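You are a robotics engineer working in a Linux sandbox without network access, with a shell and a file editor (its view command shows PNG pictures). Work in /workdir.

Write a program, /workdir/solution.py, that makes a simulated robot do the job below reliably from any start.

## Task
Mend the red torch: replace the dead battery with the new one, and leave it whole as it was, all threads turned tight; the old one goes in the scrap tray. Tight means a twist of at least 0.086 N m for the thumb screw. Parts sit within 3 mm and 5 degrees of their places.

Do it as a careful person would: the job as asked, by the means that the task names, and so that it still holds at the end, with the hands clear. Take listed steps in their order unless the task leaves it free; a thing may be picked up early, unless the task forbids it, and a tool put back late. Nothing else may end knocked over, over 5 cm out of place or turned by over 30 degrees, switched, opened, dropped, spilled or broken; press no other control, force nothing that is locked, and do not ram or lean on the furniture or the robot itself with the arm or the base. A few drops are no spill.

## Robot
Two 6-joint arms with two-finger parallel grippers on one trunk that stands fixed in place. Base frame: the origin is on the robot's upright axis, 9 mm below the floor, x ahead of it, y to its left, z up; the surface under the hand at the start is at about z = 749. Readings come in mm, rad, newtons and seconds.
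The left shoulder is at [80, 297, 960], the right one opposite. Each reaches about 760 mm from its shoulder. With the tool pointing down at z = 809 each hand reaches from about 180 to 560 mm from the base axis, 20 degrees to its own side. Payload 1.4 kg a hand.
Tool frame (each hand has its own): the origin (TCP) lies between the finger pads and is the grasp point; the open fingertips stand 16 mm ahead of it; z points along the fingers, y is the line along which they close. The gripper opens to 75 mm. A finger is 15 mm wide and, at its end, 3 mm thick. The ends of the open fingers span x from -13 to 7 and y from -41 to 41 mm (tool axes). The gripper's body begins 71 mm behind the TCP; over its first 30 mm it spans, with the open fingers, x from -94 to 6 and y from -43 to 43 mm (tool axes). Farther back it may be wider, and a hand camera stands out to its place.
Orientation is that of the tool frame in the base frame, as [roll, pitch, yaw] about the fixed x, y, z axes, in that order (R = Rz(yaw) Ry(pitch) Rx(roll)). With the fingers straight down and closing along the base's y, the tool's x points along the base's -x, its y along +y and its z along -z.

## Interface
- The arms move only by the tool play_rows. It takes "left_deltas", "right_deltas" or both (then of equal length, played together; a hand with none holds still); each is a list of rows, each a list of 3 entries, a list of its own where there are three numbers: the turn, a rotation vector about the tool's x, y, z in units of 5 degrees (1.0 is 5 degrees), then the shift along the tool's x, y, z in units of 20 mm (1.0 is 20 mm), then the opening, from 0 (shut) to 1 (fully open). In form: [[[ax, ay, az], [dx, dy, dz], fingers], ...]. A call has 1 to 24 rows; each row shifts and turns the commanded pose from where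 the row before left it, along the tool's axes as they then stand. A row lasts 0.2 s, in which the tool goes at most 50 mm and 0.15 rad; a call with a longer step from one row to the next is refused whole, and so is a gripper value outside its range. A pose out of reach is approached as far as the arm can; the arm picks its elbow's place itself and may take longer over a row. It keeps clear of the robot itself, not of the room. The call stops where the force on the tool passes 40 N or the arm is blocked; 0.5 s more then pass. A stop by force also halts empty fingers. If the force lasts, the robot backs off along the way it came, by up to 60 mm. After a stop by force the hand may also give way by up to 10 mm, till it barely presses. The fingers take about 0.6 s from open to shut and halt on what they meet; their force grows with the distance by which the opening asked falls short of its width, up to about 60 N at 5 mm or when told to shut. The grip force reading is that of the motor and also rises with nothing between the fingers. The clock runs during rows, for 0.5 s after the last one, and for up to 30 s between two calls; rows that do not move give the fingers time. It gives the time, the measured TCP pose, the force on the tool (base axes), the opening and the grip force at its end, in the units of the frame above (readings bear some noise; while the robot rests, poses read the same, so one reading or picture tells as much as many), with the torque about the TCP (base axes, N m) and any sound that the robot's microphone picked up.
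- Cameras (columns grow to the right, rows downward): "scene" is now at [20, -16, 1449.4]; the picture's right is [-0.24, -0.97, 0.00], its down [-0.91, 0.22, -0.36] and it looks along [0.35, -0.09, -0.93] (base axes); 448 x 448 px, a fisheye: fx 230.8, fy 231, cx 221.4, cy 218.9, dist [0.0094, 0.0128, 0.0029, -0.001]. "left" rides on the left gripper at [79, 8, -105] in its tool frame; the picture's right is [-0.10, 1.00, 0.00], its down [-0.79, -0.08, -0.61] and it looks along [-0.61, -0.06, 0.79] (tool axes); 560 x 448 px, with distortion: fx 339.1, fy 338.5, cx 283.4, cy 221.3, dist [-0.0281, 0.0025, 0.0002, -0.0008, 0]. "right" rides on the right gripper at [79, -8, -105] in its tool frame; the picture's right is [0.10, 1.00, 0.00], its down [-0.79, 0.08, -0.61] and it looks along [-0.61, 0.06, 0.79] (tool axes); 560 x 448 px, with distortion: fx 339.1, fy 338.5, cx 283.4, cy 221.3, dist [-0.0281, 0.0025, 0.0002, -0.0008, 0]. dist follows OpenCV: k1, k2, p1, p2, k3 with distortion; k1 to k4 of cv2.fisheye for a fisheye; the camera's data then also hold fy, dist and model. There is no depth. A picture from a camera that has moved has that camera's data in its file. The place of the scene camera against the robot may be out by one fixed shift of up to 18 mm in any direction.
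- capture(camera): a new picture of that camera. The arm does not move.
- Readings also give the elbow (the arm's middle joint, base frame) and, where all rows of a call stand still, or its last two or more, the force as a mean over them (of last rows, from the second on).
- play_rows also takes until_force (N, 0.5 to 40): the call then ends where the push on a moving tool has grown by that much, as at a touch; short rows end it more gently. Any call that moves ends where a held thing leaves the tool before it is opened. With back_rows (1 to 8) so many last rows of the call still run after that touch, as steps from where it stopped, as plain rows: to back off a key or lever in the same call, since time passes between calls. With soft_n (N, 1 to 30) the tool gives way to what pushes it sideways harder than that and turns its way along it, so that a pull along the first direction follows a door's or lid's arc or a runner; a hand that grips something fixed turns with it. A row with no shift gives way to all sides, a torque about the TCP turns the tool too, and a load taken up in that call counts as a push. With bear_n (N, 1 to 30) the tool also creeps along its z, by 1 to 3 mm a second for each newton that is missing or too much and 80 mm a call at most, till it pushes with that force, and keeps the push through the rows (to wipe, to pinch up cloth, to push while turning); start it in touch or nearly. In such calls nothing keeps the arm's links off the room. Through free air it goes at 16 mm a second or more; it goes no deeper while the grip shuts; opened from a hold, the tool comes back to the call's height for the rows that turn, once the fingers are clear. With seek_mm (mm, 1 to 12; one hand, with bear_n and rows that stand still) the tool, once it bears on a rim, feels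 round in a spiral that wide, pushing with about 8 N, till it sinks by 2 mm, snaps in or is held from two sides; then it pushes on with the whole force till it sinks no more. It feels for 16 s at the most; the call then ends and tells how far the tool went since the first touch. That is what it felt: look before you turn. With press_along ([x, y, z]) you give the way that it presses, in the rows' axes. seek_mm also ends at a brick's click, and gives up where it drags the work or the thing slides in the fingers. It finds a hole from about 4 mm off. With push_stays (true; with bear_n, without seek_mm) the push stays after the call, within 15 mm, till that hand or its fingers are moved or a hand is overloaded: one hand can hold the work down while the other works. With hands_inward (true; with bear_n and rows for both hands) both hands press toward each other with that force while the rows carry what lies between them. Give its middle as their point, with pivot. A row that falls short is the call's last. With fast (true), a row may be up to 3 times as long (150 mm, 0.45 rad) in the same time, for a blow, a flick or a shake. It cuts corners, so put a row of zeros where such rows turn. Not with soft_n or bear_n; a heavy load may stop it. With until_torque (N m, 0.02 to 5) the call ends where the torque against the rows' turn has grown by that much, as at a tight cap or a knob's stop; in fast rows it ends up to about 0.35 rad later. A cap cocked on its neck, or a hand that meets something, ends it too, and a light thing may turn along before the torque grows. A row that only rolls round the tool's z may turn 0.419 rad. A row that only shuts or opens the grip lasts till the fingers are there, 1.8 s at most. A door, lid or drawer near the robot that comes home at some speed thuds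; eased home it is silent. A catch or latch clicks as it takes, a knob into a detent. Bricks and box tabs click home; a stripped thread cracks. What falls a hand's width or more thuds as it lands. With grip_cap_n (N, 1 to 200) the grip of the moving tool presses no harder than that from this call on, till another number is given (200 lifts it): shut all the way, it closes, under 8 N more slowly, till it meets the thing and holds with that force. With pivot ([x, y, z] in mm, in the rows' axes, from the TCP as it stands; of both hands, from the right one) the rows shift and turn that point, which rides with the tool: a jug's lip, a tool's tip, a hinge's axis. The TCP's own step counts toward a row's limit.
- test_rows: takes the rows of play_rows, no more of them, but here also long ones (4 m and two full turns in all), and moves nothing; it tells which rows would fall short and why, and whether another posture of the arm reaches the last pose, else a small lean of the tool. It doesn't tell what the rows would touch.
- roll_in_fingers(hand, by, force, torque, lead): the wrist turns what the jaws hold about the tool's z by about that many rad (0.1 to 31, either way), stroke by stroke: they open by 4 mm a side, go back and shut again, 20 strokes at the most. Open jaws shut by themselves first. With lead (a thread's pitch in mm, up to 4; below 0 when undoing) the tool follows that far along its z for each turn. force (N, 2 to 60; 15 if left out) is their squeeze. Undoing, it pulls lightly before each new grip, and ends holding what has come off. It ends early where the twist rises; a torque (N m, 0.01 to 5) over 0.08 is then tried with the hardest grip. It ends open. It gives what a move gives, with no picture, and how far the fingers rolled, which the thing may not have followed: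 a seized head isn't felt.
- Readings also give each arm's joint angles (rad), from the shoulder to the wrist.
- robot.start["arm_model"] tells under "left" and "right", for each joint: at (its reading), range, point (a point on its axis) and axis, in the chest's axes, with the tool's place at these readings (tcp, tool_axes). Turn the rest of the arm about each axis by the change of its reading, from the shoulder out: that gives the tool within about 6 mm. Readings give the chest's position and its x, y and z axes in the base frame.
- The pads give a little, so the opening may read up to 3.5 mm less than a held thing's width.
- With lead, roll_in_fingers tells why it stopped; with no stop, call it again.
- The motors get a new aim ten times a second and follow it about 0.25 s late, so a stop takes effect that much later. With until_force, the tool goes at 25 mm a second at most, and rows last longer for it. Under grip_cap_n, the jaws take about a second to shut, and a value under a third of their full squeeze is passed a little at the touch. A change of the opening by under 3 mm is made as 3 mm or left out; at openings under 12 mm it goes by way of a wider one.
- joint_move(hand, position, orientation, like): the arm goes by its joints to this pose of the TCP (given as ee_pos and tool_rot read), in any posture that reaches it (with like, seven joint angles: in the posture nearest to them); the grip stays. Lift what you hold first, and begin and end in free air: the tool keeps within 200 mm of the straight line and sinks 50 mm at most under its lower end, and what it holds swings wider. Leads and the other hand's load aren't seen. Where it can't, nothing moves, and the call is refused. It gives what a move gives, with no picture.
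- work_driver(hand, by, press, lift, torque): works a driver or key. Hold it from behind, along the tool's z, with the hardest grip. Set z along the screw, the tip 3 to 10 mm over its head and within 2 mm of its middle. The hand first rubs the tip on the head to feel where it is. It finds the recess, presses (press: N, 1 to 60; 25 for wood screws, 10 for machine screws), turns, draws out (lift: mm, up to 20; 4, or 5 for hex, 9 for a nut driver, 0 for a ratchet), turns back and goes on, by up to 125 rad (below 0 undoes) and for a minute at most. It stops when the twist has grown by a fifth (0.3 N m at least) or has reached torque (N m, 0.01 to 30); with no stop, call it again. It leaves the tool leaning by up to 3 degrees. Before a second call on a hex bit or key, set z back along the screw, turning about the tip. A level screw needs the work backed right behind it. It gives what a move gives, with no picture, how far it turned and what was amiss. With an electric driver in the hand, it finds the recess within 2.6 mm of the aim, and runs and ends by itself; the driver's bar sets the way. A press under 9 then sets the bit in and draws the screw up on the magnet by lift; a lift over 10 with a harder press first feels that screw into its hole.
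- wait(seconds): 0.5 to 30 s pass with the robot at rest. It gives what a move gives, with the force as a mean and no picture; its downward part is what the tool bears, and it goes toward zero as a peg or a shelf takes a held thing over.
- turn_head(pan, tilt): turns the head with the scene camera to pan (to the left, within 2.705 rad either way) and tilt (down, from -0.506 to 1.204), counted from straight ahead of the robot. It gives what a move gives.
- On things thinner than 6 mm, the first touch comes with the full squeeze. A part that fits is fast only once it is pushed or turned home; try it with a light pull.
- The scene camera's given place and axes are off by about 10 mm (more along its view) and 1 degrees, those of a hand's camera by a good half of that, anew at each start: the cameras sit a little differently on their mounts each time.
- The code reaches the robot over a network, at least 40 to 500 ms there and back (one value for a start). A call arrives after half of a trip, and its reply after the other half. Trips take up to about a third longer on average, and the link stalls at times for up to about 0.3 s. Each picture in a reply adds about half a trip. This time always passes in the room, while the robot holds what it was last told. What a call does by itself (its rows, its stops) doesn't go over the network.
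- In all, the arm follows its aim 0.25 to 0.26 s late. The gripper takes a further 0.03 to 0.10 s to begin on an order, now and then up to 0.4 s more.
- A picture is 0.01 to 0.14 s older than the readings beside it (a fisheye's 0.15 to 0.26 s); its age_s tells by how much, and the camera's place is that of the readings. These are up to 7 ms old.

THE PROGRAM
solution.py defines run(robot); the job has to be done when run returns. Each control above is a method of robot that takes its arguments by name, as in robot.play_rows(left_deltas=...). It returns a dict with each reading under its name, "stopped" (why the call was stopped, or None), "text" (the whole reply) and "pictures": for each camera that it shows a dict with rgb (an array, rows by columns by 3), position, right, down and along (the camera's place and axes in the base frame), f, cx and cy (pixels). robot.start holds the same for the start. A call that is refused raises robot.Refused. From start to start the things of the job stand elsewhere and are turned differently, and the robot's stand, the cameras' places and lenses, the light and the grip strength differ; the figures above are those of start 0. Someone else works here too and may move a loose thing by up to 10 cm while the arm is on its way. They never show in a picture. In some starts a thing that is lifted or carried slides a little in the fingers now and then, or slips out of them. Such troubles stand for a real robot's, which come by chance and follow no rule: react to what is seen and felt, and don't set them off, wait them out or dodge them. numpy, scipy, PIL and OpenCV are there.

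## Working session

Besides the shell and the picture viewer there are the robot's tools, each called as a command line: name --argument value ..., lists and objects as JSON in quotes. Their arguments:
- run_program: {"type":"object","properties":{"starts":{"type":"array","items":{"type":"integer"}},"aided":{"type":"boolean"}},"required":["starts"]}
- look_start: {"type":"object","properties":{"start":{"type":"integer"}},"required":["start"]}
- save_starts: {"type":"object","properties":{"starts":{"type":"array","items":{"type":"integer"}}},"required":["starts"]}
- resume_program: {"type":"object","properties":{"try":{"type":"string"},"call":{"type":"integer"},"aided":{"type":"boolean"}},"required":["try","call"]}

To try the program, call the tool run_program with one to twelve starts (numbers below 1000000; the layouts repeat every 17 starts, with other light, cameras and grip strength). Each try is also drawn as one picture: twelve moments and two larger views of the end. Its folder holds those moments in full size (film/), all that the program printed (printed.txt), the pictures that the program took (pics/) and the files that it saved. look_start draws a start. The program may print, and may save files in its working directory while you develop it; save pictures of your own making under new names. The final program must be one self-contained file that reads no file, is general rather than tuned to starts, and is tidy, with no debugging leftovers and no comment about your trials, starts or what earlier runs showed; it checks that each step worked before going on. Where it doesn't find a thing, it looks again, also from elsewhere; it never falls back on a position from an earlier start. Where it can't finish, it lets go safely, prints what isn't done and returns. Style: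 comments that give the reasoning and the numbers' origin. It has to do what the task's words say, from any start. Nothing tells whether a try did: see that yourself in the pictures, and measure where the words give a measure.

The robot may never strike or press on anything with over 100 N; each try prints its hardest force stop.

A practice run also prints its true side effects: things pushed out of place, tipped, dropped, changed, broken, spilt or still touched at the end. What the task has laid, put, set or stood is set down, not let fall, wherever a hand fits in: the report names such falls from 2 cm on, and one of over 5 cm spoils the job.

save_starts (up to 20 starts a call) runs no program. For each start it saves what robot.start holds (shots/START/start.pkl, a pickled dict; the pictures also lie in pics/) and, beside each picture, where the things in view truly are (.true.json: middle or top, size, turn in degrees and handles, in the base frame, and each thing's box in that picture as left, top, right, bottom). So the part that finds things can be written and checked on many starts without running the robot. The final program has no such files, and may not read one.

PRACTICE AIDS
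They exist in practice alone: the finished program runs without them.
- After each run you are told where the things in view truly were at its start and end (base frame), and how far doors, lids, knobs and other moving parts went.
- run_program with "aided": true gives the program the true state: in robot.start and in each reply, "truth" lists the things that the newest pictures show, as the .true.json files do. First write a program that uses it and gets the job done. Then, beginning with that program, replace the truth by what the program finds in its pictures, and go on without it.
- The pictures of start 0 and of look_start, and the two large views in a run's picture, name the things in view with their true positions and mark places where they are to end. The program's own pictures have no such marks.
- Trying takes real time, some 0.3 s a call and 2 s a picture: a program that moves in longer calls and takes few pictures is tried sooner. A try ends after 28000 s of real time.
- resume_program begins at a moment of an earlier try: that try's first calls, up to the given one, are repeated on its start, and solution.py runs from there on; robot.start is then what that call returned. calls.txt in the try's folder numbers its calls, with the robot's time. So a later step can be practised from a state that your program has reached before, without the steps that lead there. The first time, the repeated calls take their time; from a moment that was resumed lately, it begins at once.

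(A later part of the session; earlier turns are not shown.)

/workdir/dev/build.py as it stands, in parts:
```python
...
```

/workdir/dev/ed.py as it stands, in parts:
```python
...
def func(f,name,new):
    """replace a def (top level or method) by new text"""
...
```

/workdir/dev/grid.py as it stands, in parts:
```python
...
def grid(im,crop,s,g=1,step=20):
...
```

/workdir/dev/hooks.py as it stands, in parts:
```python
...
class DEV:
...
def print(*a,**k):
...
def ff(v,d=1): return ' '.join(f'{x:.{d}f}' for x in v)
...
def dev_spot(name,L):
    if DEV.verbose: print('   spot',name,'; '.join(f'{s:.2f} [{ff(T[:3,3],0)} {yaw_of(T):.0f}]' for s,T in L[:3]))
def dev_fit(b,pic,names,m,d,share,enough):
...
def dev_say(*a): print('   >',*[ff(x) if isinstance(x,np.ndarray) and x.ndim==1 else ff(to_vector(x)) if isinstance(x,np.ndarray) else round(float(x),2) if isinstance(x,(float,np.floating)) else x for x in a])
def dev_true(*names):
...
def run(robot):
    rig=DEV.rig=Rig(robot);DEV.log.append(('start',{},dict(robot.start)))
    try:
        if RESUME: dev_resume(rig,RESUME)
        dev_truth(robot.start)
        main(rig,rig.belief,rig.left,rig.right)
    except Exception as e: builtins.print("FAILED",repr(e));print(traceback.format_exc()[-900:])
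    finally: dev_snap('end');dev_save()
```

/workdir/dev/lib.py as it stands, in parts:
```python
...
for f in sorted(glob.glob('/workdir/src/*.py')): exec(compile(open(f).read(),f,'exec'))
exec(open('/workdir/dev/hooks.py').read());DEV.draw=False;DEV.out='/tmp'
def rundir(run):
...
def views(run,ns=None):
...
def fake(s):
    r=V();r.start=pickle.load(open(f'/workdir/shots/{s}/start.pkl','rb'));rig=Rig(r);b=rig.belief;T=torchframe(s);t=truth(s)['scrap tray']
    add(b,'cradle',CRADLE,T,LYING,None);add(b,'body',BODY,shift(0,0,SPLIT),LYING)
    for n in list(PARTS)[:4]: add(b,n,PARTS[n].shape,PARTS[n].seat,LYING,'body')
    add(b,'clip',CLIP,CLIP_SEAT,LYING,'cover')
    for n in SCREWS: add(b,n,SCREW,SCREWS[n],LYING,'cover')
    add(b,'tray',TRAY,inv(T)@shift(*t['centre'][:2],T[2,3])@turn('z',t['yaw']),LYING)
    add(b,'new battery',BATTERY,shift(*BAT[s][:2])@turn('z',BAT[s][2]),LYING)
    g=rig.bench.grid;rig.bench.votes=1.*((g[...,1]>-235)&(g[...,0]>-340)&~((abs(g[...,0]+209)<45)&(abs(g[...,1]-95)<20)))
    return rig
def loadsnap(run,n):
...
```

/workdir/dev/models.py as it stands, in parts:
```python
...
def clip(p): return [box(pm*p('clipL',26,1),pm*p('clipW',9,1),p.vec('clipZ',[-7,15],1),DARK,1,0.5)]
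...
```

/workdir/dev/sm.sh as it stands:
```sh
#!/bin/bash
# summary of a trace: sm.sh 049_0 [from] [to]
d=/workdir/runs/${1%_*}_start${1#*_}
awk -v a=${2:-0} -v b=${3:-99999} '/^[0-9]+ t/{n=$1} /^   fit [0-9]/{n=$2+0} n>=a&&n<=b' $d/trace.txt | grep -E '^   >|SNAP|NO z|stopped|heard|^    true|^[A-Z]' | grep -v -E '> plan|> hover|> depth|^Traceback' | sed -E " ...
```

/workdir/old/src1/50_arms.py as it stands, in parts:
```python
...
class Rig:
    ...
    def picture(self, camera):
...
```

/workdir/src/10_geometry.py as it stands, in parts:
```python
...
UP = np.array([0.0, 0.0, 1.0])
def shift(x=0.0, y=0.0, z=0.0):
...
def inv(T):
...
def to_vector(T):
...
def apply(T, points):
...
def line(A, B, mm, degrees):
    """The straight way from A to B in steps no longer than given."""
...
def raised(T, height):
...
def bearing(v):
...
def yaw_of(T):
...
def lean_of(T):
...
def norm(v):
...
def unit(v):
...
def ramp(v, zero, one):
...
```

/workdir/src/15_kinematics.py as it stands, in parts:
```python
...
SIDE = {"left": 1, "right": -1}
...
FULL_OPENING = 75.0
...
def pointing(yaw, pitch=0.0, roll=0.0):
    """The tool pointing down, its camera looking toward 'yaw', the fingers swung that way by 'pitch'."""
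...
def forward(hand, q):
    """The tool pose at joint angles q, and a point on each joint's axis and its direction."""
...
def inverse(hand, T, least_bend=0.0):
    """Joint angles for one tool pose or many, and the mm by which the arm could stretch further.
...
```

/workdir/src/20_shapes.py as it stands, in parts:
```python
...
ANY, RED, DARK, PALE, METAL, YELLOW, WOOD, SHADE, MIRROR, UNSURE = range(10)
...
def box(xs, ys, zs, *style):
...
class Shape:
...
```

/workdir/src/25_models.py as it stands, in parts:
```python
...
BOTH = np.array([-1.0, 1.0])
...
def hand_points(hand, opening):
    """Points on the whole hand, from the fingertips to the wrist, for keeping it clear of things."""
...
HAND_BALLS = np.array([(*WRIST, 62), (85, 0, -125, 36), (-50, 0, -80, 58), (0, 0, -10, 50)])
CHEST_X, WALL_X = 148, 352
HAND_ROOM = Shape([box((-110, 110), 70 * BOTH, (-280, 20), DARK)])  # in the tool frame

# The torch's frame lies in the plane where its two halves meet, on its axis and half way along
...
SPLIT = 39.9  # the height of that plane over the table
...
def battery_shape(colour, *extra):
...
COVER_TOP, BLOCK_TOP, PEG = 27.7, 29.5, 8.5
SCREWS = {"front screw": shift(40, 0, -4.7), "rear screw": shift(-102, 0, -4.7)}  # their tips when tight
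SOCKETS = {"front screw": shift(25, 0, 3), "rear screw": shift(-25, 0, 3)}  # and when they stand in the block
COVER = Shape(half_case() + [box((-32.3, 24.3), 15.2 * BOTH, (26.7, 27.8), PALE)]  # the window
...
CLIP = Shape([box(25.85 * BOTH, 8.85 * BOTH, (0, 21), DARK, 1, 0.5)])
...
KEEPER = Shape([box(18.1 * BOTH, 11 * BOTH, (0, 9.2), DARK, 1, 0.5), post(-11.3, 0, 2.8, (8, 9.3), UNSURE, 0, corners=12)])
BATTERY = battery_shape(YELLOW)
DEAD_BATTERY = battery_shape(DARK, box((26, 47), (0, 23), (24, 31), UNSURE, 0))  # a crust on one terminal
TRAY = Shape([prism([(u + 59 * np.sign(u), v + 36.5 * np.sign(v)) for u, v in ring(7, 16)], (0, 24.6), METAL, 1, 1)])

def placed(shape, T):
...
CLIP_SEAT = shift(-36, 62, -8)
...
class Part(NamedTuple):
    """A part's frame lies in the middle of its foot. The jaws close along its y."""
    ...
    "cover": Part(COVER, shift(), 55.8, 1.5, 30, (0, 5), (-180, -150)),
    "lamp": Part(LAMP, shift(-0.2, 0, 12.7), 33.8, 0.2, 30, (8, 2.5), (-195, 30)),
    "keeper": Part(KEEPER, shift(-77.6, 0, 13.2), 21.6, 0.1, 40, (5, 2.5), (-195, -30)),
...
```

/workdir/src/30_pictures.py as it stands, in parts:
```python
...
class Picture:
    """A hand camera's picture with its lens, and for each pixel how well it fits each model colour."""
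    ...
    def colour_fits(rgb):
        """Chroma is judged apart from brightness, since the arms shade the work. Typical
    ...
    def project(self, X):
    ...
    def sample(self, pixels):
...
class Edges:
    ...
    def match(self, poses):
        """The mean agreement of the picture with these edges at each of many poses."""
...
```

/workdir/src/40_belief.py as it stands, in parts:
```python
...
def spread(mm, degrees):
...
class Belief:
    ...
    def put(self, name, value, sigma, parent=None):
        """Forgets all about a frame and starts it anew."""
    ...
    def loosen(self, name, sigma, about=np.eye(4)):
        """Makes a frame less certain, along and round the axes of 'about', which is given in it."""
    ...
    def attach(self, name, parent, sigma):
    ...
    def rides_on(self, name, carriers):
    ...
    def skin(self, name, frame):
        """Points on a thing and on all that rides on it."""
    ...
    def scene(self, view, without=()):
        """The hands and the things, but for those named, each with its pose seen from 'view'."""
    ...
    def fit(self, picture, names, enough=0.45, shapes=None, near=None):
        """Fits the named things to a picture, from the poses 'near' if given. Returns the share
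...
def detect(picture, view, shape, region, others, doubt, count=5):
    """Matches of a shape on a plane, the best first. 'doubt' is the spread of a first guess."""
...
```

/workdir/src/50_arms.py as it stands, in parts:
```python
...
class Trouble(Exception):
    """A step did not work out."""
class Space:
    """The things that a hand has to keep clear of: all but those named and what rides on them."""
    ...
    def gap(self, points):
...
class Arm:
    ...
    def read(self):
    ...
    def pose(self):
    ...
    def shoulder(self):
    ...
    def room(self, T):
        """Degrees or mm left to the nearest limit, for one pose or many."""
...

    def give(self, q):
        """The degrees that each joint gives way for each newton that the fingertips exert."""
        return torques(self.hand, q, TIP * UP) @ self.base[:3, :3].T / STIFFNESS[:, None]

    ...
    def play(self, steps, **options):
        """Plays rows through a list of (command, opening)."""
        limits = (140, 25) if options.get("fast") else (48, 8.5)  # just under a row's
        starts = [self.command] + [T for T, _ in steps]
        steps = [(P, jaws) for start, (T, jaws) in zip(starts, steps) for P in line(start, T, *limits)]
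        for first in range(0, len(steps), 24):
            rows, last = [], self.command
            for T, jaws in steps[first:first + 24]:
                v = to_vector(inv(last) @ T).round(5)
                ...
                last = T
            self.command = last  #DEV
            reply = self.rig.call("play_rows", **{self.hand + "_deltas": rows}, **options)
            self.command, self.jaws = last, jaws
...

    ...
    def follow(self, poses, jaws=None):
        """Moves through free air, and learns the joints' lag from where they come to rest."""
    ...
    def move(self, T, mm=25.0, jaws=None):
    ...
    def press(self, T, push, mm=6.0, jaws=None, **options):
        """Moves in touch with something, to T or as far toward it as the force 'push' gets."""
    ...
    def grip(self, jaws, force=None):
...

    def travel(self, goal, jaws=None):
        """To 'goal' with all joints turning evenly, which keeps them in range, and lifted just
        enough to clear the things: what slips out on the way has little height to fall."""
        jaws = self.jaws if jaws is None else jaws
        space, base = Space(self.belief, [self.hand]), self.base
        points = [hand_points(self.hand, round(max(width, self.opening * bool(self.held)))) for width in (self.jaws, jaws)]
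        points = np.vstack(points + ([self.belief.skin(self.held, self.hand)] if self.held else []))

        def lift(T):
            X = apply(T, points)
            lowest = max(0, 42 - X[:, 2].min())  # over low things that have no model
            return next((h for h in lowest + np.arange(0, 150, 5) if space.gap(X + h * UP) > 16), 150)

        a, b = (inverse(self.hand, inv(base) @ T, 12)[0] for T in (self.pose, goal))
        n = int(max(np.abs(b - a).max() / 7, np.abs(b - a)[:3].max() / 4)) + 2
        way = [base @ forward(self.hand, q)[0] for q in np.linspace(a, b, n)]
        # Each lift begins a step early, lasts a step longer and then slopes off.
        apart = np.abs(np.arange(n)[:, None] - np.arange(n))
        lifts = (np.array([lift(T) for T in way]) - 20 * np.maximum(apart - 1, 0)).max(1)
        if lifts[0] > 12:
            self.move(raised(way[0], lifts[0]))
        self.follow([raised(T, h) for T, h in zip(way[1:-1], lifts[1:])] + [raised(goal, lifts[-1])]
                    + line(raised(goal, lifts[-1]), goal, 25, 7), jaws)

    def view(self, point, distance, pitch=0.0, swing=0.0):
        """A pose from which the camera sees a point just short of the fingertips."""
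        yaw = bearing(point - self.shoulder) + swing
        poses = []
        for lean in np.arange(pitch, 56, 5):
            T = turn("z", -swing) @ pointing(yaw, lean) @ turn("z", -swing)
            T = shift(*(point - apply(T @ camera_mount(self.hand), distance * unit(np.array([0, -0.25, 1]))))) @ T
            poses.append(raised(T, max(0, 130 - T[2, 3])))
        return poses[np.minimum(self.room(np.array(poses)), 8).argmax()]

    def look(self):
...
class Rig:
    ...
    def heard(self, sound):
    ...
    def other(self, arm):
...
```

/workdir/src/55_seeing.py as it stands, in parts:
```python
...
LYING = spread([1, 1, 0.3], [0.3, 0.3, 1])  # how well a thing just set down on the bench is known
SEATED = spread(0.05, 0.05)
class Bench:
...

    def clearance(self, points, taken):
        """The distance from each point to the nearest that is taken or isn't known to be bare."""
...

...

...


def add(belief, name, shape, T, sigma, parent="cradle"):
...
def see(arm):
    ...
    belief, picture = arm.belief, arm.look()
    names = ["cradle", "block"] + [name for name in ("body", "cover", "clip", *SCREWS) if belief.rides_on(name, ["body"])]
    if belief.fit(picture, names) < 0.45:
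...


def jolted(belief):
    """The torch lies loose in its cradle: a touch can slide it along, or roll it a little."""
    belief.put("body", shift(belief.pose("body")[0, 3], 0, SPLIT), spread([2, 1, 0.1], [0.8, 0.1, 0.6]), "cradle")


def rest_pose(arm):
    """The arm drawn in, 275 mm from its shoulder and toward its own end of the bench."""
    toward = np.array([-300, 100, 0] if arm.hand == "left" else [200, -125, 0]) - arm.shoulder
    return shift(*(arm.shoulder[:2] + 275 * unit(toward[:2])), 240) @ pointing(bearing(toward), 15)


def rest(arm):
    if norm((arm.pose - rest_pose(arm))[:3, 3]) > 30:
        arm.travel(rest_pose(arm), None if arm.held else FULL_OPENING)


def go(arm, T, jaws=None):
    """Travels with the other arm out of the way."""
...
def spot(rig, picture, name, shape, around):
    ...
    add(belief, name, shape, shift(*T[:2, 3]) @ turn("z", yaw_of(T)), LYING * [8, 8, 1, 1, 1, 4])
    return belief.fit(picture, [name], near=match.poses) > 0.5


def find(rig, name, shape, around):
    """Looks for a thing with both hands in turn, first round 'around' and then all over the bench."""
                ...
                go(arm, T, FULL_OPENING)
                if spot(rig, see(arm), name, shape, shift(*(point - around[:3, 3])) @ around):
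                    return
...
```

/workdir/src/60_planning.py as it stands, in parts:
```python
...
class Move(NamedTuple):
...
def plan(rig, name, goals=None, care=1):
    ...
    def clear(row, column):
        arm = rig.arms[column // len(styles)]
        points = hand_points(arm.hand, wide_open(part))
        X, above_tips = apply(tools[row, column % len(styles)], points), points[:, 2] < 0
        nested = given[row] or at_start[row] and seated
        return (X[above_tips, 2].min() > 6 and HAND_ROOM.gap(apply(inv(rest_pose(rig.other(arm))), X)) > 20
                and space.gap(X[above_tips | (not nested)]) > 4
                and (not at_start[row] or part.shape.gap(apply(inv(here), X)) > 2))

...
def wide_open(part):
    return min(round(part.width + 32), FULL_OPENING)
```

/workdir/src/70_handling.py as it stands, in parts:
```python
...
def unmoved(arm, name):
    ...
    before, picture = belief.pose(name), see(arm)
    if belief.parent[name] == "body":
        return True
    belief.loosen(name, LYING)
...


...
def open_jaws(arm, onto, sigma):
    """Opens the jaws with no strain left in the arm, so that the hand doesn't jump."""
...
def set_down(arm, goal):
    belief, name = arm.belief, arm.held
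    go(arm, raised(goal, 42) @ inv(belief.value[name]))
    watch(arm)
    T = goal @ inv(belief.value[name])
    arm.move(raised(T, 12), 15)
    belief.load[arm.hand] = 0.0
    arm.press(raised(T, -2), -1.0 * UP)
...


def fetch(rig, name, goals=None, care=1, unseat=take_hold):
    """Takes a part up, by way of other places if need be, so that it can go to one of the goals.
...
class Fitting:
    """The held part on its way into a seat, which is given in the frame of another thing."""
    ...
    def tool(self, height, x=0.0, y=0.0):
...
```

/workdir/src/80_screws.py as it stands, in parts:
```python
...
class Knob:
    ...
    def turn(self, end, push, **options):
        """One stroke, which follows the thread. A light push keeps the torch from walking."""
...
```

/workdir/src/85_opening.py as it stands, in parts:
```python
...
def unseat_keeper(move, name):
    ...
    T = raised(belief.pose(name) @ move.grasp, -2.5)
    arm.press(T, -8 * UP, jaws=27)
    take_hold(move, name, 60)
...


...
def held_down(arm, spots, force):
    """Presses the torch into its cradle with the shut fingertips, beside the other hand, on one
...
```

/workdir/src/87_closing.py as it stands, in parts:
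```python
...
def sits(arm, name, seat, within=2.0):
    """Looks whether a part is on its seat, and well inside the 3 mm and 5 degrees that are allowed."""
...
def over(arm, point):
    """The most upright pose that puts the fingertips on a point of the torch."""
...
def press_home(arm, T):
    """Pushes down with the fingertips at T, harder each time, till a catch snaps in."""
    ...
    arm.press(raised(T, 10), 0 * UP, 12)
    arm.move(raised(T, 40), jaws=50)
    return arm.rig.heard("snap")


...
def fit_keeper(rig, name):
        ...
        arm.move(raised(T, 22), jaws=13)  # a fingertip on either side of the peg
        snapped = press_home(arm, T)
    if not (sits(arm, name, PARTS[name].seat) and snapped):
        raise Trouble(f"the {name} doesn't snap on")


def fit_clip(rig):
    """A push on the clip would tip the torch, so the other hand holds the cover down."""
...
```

```bash
cd /workdir; cat > /tmp/e.py <<'E'
from dev.ed import *
sub('25','''HAND_ROOM = Shape([box((-110, 110), 70 * BOTH, (-280, 20), DARK)])  # in the tool frame
''','')
sub('25','''SCREWS = {"front screw": shift(40, 0, -4.7), "rear screw": shift(-102, 0, -4.7)}  # their tips when tight
CLIP_SEAT''','CLIP_SEAT')
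sub('25','''    "lamp": Part(''','''    "clip": Part(CLIP, CLIP_SEAT, 17.7, 0.1, 30, (0, 10), (-195, -70)),
    "lamp": Part(''')
sub('50','''    def give(self, q):''','''    def balls(self, T):
        """Middles and radii of balls that cover the arm, its hand and its load."""
        joints = apply(self.base, forward(self.hand, self.joints(T)[0])[1])
        links = np.linspace(joints[1:4], joints[2:5], 6).reshape(-1, 3)
        load = apply(T, self.belief.skin(self.held, self.hand)) if self.held else links[:0]
        return (np.vstack([apply(T, HAND_BALLS[:, :3]), links, load]),
                np.r_[HAND_BALLS[:, 3], np.full(len(links), 50), np.full(len(load), 10)])

    def apart(self, T, other_pose):
        """The gap to the other arm."""
        (A, a), (B, b) = self.balls(T), self.rig.other(self).balls(other_pose)
        return (norm(A[:, None] - B) - a[:, None] - b).min()

    def give(self, q):''')
func('50','travel','''
    def travel(self, goal, jaws=None):
        """To 'goal' with all joints turning evenly, which keeps them in range, and lifted just
        enough to clear the things: what slips out on the way has little height to fall."""
        jaws = self.jaws if jaws is None else jaws
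        space, base, other_pose = Space(self.belief, [self.hand]), self.base, self.rig.other(self).pose
        points = [hand_points(self.hand, round(max(width, self.opening * bool(self.held)))) for width in (self.jaws, jaws)]
        points = np.vstack(points + ([self.belief.skin(self.held, self.hand)] if self.held else []))

        def lift(T):
            X = apply(T, points)
            lowest = max(0, (self.rig.bench.headroom(X) - X[:, 2]).max())
            return next((h for h in lowest + np.arange(0, 150, 5) if space.gap(X + h * UP) > 15), 150)

        a, b = (inverse(self.hand, inv(base) @ T, 12)[0] for T in (self.pose, goal))
        n = int(max(np.abs(b - a).max() / 7, np.abs(b - a)[:3].max() / 4)) + 2
        way = [base @ forward(self.hand, q)[0] for q in np.linspace(a, b, n)]

        def drawn_in(by):
            return [shift(*by * share * unit((self.shoulder - T[:3, 3])[:2])) @ T
                    for share, T in zip(np.sin(np.linspace(0, np.pi, n)), way)]

        # Where the other arm is near, the way bends toward the hand's own shoulder.
        way = drawn_in(min((0, 40, 80, 120), key=lambda by: by / 400 + sum(
            ramp(self.apart(T, other_pose), 25, -50) + ramp(self.room(T), 0, -30) for T in drawn_in(by))))
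        # Each lift begins a step early, lasts a step longer and then slopes off.
        steps = np.abs(np.arange(n)[:, None] - np.arange(n))
        lifts = (np.array([lift(T) for T in way]) - 20 * np.maximum(steps - 1, 0)).max(1)
        if lifts[0] > 12:
            self.move(raised(way[0], lifts[0]))
        self.follow([raised(T, h) for T, h in zip(way[1:-1], lifts[1:])] + [raised(goal, lifts[-1])]
                    + line(raised(goal, lifts[-1]), goal, 25, 7), jaws)
''')
sub('50','''            self.command = last  #DEV
''','''            self.command = last  #DEV
''')
func('55','clearance','''
    def cells(self, points):
        cell = np.clip(np.rint((points - self.grid[0, 0])[..., :2] / 10) + 1, 0, np.array(self.votes.shape[::-1]) + 1)
        return cell[..., 1].astype(int), cell[..., 0].astype(int)

    def clearance(self, points, taken):
        """The distance from each point to the nearest that is taken or isn't known to be bare."""
        bare = np.pad(np.uint8(self.votes > 0), 1)
        bare[self.cells(taken)] = 0
        return 10 * cv2.distanceTransform(bare, cv2.DIST_L2, 5)[self.cells(points)]

    def headroom(self, points):
        """How high to pass over each point: higher where something lies that has no model."""
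        return np.where(np.pad(self.votes, 1)[self.cells(points)] < -1, 42, 18)
''')
func('55','rest_pose','''
def rest_pose(arm):
    """The arm drawn in and swung away from the other one, as far as the wall allows."""
    yaws = yaw_of(arm.base) + SIDE[arm.hand] * np.arange(25, -31, -5)
    poses = np.array([shift(*arm.shoulder[:2], 240) @ turn("z", yaw) @ shift(275) @ pointing(0, 15) for yaw in yaws])
    return poses[np.minimum(arm.room(poses), 8).argmax()]
''')
sub('55','''    if norm((arm.pose - rest_pose(arm))[:3, 3]) > 30:''','''    if norm((arm.pose - rest_pose(arm))[:3, 3]) > 40:''')
sub('55','''    return belief.fit(picture, [name], near=match.poses) > 0.5
''','''    explained = norm(rig.bench.grid - T[:3, 3]) < norm(shape.points).max() + 25
    rig.bench.votes[explained] = np.maximum(rig.bench.votes[explained], 0)
    return belief.fit(picture, [name], near=match.poses) > 0.5
''')
sub('60','''        return (X[above_tips, 2].min() > 6 and HAND_ROOM.gap(apply(inv(rest_pose(rig.other(arm))), X)) > 20
''','''        return (X[above_tips, 2].min() > 6 and arm.apart(T, rest_pose(rig.other(arm))) > norm(part.shape.points).max() - 10
''')
sub('60','''        points = hand_points(arm.hand, wide_open(part))
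        X, above_tips = apply(tools[row, column % len(styles)], points), points[:, 2] < 0''','''        T, points = tools[row, column % len(styles)], hand_points(arm.hand, wide_open(part))
        X, above_tips = apply(T, points), points[:, 2] < 0''')
sub('60','belief.parent[name] == "body"','belief.rides_on(name, ["body"])')
sub('60','min(round(part.width + 32), FULL_OPENING)','min(round(1.4 * part.width + 16), FULL_OPENING)')
sub('70','''    if belief.parent[name] == "body":
        return True''','''    if belief.rides_on(name, ["body"]):
        return True''')
sub('70','raised(goal, 42) @','raised(goal, 20) @')
sub('70','''    arm.move(raised(T, 12), 15)
''','''    arm.move(raised(T, 8), 15)
''')
sub('85','''    arm.press(T, -8 * UP, jaws=27)''','''    arm.grip(27)
    arm.press(T, -8 * UP)''')
sub('87','''    arm.move(raised(T, 40), jaws=50)
    return''','''    return''')
sub('87','''        snapped = press_home(arm, T)
    if not (sits''','''        snapped = press_home(arm, T)
        arm.move(raised(T, 40), jaws=50)
    if not (sits''')
func('87','fit_clip','''
def fit_clip(rig, name):
    """The clip rides loose on the cover's half of the handle. It is slid to and fro till it drops
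    between two ribs there. Pressing it home would tip the torch, so the other hand holds that down."""
    arm = fetch(rig, name, [rig.belief.pose("body") @ CLIP_SEAT], 8).arm
    fitting = Fitting(arm, "body", CLIP_SEAT)
    rig.sounds.clear()
    with held_down(rig.other(arm), [(x, -8, COVER_TOP + 1) for x in (-40, -70, 0, 30, -100)], 12):
        for x in (-7, 7, -3, 0):
            arm.press(fitting.tool(0, x), -0.5 * UP, 2)
        arm.press(fitting.tool(0), -5 * UP)
        open_jaws(arm, "cover", spread(1, 1))
        T, snapped = over(arm, (-36, 62, 13)), rig.heard("snap")
        arm.move(raised(T, 18))
        if not snapped:
            arm.grip(6)
            snapped = press_home(arm, T)
    arm.move(raised(T, 40), jaws=50)
    dev_true("clip", "cover")  #DEV
    if not (sits(arm, name, CLIP_SEAT, 4) and snapped):
        raise Trouble("the clip doesn't snap on")
''')
sub('dev/hooks.py','traceback.format_exc()[-900:]',"' < '.join(f'{f.name}:{f.lineno}' for f in traceback.extract_tb(e.__traceback__)[::-1])")
E
PYTHONPATH=. python3 /tmp/e.py; cat > /tmp/t.py <<'E'
exec(open('/workdir/dev/lib.py').read())
for s in range(17):
    rig=fake(s);print(s,[(round(bearing(rest_pose(a)[:3,3]-a.shoulder)-yaw_of(a.base)),round(float(a.room(rest_pose(a))))) for a in rig.arms],end='; ')
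for r,n,h in (('054_3',230,'right'),('054_6',325,'left'),('054_10',204,'right')):
    rig=loadsnap(r,n);a=getattr(rig,h);print(a.apart(a.pose,rig.other(a).pose))
E
python3 /tmp/t.py; for s in 0 1 3 5 6 7 9 10; do echo $s $(grep SNAP runs/054_start$s/trace.txt | awk '{printf "%s:%s ",$4,$3}'); done
```

```text
0 [(25, 22), (10, 25)]; 1 [(25, 22), (0, 21)]; 2 [(25, 22), (-25, 22)]; 3 [(25, 22), (-15, 15)]; 4 [(25, 22), (-25, 22)]; 5 [(25, 22), (5, 24)]; 6 [(25, 22), (-25, 22)]; 7 [(25, 22), (-20, 16)]; 8 [(25, 22), (0, 11)]; 9 [(25, 22), (5, 25)]; 10 [(25, 22), (-15, 15)]; 11 [(25, 22), (-5, 8)]; 12 [(25, 22), (-25, 22)]; 13 [(25, 22), (-25, 22)]; 14 [(25, 22), (-25, 22)]; 15 [(25, 22), (-25, 22)]; 16 [(25, 22), (-25, 22)]; 8.333494611271135
46.825570157567
43.423648529648545
0 1:22 2:91 3:164 4:184 5:202 end:210
1 1:22 2:99 3:170 4:188 5:207 6:228 7:257 8:308 9:346 10:368 11:391 end:411
3 1:22 2:100 3:161 4:182 5:200 6:221 end:230
5 1:20 2:91 3:165 4:183 5:202 6:225 7:259 end:269
6 1:21 2:132 3:197 4:217 5:238 6:260 7:312 end:325
7 1:21 2:95 3:161 4:180 5:197 end:206
9 1:21 2:85 3:180 4:198 5:218 end:226
10 1:21 2:109 3:192 end:204
```

```bash
cd /workdir; sed -i 's/np.full(len(load), 10)/np.full(len(load), 30)/' src/50_arms.py; cat > dev/x.py <<'E'
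def main(rig,b,L,R):
    n=L.held;p=b.pose(n)[:3,3]*[1,1,0];dev_say(p);L.held=None;b.load['left']=0;b.attach(n,'cradle',LYING);del b.shape[n]
    L.move(raised(L.pose,40),jaws=75)
    for a,sw in ((L,0),(L,40),(L,-40),(R,0)):
        go(a,a.view(p,260,swing=sw),75);a.look();dev_true('new','body')
E
python3 dev/build.py dev/x.py 050_start8 266
```

```text
(no output)
```

resume_program --try "runs/050_start8" --call 266 --aided true

```text
start 8: the program ran to its end; ended at 403 s after 11 calls; force stops 0; side effects: none; picture: runs/055_start8/film.png
truly, at the start (base frame, mm): new battery middle [467.0, 218.0, 753.0], turned -5.0 degrees; case cover middle [386.0, 132.0, 797.0], turned -44.0 degrees; grip clip middle [393.0, 191.0, 781.0], turned -44.0 degrees; thumb screw middle [302.0, 192.0, 796.0], turned -44.0 degrees; thumb screw middle [405.0, 94.0, 796.0], turned -44.0 degrees; scrap tray top [581.0, -4.0, 742.0], turned -3.0 degrees; torch body middle [386.0, 132.0, 775.0], turned -44.0 degrees; leaflet middle [603.0, 346.0, 871.0], turned -47.0 degrees; scrap tray middle [581.0, -4.0, 750.0], turned -3.0 degrees
truly, at the end (base frame, mm): new battery middle [356.0, 143.0, 785.0], turned -44.0 degrees; side lamp middle [238.0, 267.0, 742.0], turned -74.0 degrees; case cover middle [311.0, 24.0, 757.0], turned -44.0 degrees; battery keeper middle [457.0, -26.0, 743.0], turned -134.0 degrees; grip clip middle [319.0, 83.0, 749.0], turned -44.0 degrees; thumb screw middle [272.0, 353.0, 764.0], turned -20.0 degrees; thumb screw middle [309.0, 317.0, 764.0], turned -74.0 degrees; torch body middle [389.0, 130.0, 775.0], turned -44.0 degrees; scrap tray middle [581.0, -4.0, 750.0], turned -3.0 degrees; leaflet middle [603.0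, 346.0, 871.0], turned -47.0 degrees; brown mailer tuck flap middle [77.0, 632.0, 739.0], turned to -0.0 degrees (shut 90.0, open 0.0); brown mailer lid middle [23.0, 576.0, 739.0], turned to -0.0 degrees (shut 90.0, open 0.0); leaflet middle [198.0, 781.0, 871.0], turned -44.0 degrees; brown mailer back wall middle [-33.0, 517.0, 739.0], turned to -0.0 degrees (shut 90.0, open 0.0)
truly, parts that move: brown mailer right lid wing turns from 90 (shut) to 0 (open) degrees: 0 at the start, 0 to 0 on the way, 0 at the end; brown mailer tuck flap turns from 90 (shut) to 0 (open) degrees: -0 at the start, -0 to -0 on the way, -0 at the end; brown mailer lid turns from 90 (shut) to 0 (open) degrees: -0 at the start, -0 to -0 on the way, -0 at the end; brown mailer back wall turns from 90 (shut) to 0 (open) degrees: -0 at the start, -0 to -0 on the way, -0 at the end
```

```bash
cd /workdir; W=120 dev/sm.sh 055_8 | cut -c1-400; W=120 dev/sm.sh 050_8 | cut -c1-500; cd dev; python3 - <<'E'
exec(open('/workdir/dev/lib.py').read())
V_=views('055_8');print([v.i for v in V_])
cv2.imwrite('m.png',np.hstack([v.raw[::-1,::-1,::-1][100:,60:500] for v in V_[1:]]))
E
```

```text
-21.4 27.3 0.0|T new battery -29.2 1.6 47.0 yaw 0 tilt 36 22 72|T torch body 3.5 15.1 37.0 yaw 0 tilt 0 1 72|T new battery -29.2 1.6 47.0 yaw 0 tilt 36 22 72|T torch body 3.5 15.1 37.0 yaw 0 tilt 0 1 72|T new battery -29.2 1.6 47.0 yaw 0 tilt 36 22 72|T torch body 3.5 15.1 37.0 yaw 0 tilt 0 1 72|T new battery -29.2 1.6 47.0 yaw 0 tilt 36 22 72|T torch body 3.5 15.1 37.0 yaw 0 tilt 0 1 72|# 277 end
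266 push[0.8 0.4 -8.1] 'stopped': 'stopped in row 6 (left hand): the held thing left the tool|    raise Trouble(f"the {self.hand} arm {reply['stopped'] or 'is out of reach'}")|<run_path>.Trouble: the left arm stopped in row 6 (left hand): the held thing left the tool|# 266 end|
[270, 272, 274, 277]
```

View /workdir/dev/m.png

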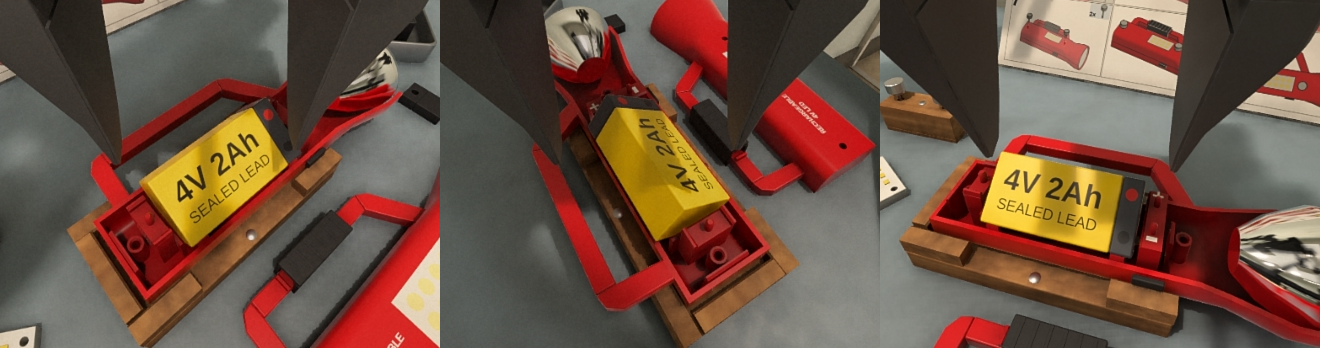

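```bash
cd /workdir; cat > /tmp/e.py <<'E'
from dev.ed import *
# ---- seeing
func('55','jolted','''
def jolted(belief):
    """The torch lies loose in its cradle: a touch can slide it along, or roll it a little."""
    x, doubt = belief.pose("body")[0, 3], spread([2, 1, 0.1], [0.8, 0.1, 0.6])
    if x < 20:  # its tail is between the cradle's cheeks
        belief.put("body", shift(x, 0, SPLIT), doubt, "cradle")
    else:
        belief.loosen("body", doubt)
''')
func('55','spot','''
def standing(shape, T):
    """The turn T, shifted so that the shape is centred on the origin and touches z = 0."""
    X = apply(T, shape.points)
    return shift(*-(X.min(0) + np.ptp(X, axis=0) * [0.5, 0.5, 0])) @ T


def label_side(picture, T):
    """The new battery looks the same upside down but for its red terminal. Of the pose T before
    the camera and its twin, returns the one that suits the picture."""
    def sign(T):
        terminal = apply(T, TERMINAL)
        facing = ramp(-unit(terminal) @ T[:3, 2], 0.1, 0.4)
        column, row = np.clip(picture.project(terminal), 4, picture.size - 5).astype(int)
        return facing * (picture.fits[RED, row - 3:row + 4, column - 3:column + 4].max() - 0.3)

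    return max((T, T @ shift(0, 0, 28.5) @ turn("x", 180)), key=sign)


def spot(rig, picture, name, shape, around, fallen=False):
    """Searches a picture for a thing near the pose 'around'. One that has fallen may lie on any
    face or lean, on the bench, in the torch or on top of it."""
    belief = rig.belief
    view = belief.pose(picture.camera)
    others = belief.scene(view, [other for other in belief.shape if belief.rides_on(other, [name])])
    region = around[:2, 3:] + (160 if fallen else 250) * BOTH

    def search(postures, doubt, count):
        # Of the two ways round that look nearly alike, the one nearer to how it lay is likelier.
        found = [(match.share + 0.03 * (inv(around) @ view @ match.poses[0] @ P)[0, 0], match.poses[0] @ P)
                 for P, height in postures
                 for match in detect(picture, inv(view) @ shift(0, 0, height), Shape(placed(shape, P)), region, others,
                                     doubt, count)]
        dev_spot(name, sorted([(s, view @ T) for s, T in found], key=lambda m: -m[0]))  #DEV
        return max(found, key=lambda match: match[0])

    faces = [standing(shape, turn(*t)) for t in (("x", 90), ("y", 90), ("y", -90))] if fallen else []
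    share, seen = search([(P, 0) for P in [np.eye(4)] + faces], spread([4, 4, 2], [1, 1, 5]), 6)
    doubt = LYING * [8, 8, 1, 1, 1, 4]
    T = view @ seen
    P = max([np.eye(4)] + faces, key=lambda P: P[2, :3] @ T[2, :3])
    T = shift(*(T @ inv(P))[:2, 3]) @ turn("z", yaw_of(T @ inv(P))) @ P
    if fallen and share < 0.85:
        leans = [turn("y", pitch) @ turn("x", roll) for pitch in (0, -20, 20) for roll in range(-60, 91, 90 if pitch else 30)]
        leans = [turn("x", roll) for roll in range(-60, 91, 30)] + [turn("y", pitch) @ turn("x", roll)
                                                                    for pitch in (-20, 20) for roll in (0, 90)]
        leaning = search([(standing(shape, P), height) for P in leans for height in (0, 22, 44)], spread([4, 4, 8], 7), 3)
        if leaning[0] > share + 0.05:
            (share, seen), doubt = leaning, spread(8, 5)
            T, P = view @ seen, np.eye(4)
    if share < 0.6:
        return False
    twin = inv(seen) @ label_side(picture, seen) if shape is BATTERY and fallen else np.eye(4)
    add(belief, name, shape, T @ twin, SEATED)
    belief.loosen(name, doubt, inv(P @ twin))
    explained = norm(rig.bench.grid - T[:3, 3]) < norm(shape.points).max() + 25
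    rig.bench.votes[explained] = np.maximum(rig.bench.votes[explained], 0)
    return belief.fit(picture, [name], near=[seen @ twin]) > 0.5
'''.replace('''        leans = [turn("y", pitch) @ turn("x", roll) for pitch in (0, -20, 20) for roll in range(-60, 91, 90 if pitch else 30)]\n''',''))
sub('55','def find(rig, name, shape, around):','def find(rig, name, shape, around, fallen=False):')
sub('55','''shift(*(point - around[:3, 3])) @ around):''','''shift(*(point - around[:3, 3])) @ around, fallen):''')
sub('25','BATTERY = battery_shape(YELLOW)\n','BATTERY = battery_shape(YELLOW)\nTERMINAL = np.array([39.5, 12, 28.5])  # the red dot on its top\n')
sub('dev/hooks.py',"[{ff(T[:3,3],0)} {yaw_of(T):.0f}]","[{ff(T[:3,3],0)} {yaw_of(T):.0f} l{lean_of(T):.0f}]")
E
PYTHONPATH=. python3 /tmp/e.py; cat > /tmp/t.py <<'E'
exec(open('/workdir/dev/lib.py').read())
import time
from multiprocessing import Pool
def f(n):
    rig=loadsnap('055_8',277);v=views('055_8',[n])[0];rig.belief.__dict__.update(v.b.__dict__);b=rig.belief
    DEV.verbose=False;jolted(b);b.fit(v.pic,['cradle','block','body']);t=time.time();DEV.verbose=True
    ok=spot(rig,v.pic,'new battery',BATTERY,shift(-21,27,60),True)
    if ok:
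        T=b.pose('new battery');print(n,ok,apply(T,[0,0,14.25]),to_vector(T)[3:],round(time.time()-t))
        C=b.pose('new battery',v.pic.camera);g=np.stack(np.meshgrid(np.arange(34,45,.5),np.arange(2,20,.5),[28.5]),-1)[:,:,0]
        w=Picture.colour_fits(v.pic.sample(v.pic.project(apply(C,g))))[RED];print((g*w[...,None]).sum((0,1))/w.sum(),w.sum()/4)
    sys.stdout.flush()
for n in (270,272,274,277): f(n)
E
OMP_NUM_THREADS=1 python3 /tmp/t.py | cut -c1-150
```

```text
   spot new battery 0.43 [-54 5 45 -87 l88]; 0.38 [-55 -23 47 -87 l92]; 0.36 [-68 7 47 7 l90]
   spot new battery 0.85 [-32 11 36 -1 l36]; 0.51 [-42 -2 51 -1 l20]; 0.51 [-40 -0 49 -0 l1]
   fit 277l 0.93 z0.3 new battery 0.93/162 [1.0 -1.1 -0.8 -0.6 -0.7 1.0]
270 True [-30.85   1.99  46.18] [35.39 -0.15 -0.1 ] 39
[40.33 11.64 28.5 ] 49.43219
   spot new battery 0.49 [-58 2 47 -57 l89]; 0.49 [-58 -27 47 -59 l91]; 0.37 [-53 -64 56 153 l90]
   spot new battery 0.66 [-41 -20 46 3 l62]; 0.61 [-25 14 45 -14 l87]; 0.56 [-31 -1 77 4 l98]
   fit 277l 0.76 z1.5 new battery 0.76/165 [5.3 6.8 -0.1 3.5 -1.0 -3.9]
272 True [-36.81  -3.99  46.1 ] [-58.5    6.74   6.63] 36
[nan nan nan] 0.0
   spot new battery 0.17 [-76 95 45 -60 l90]; 0.14 [-46 6 45 -14 l90]; 0.13 [-64 35 46 -113 l90]
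   spot new battery 0.45 [-32 5 40 2 l11]; 0.43 [-39 6 38 -2 l9]; 0.41 [-47 19 60 -2 l50]
   spot new battery 0.62 [-34 38 22 1 l90]; 0.34 [-47 10 22 -180 l90]; 0.30 [-35 31 -0 0 l0]
   spot new battery 0.96 [-30 9 35 -1 l34]; 0.96 [-30 10 35 -1 l36]; 0.94 [-31 11 36 -1 l39]
   fit 277r 0.93 z0.4 new battery 0.93/216 [-0.3 0.8 -0.5 1.7 0.4 -0.0]
277 True [-30.56   1.6   46.72] [35.73 -0.81 -0.47] 34
[39.99 12.11 28.5 ] 41.939445/tmp/t.py:11: RuntimeWarning: invalid value encountered in divide
  w=Picture.colour_fits(v.pic.sample(v.pic.project(apply(C,g))))[RED];print((g*w[...,None]).sum((0,1))/w.sum(),w.sum()/4)
```

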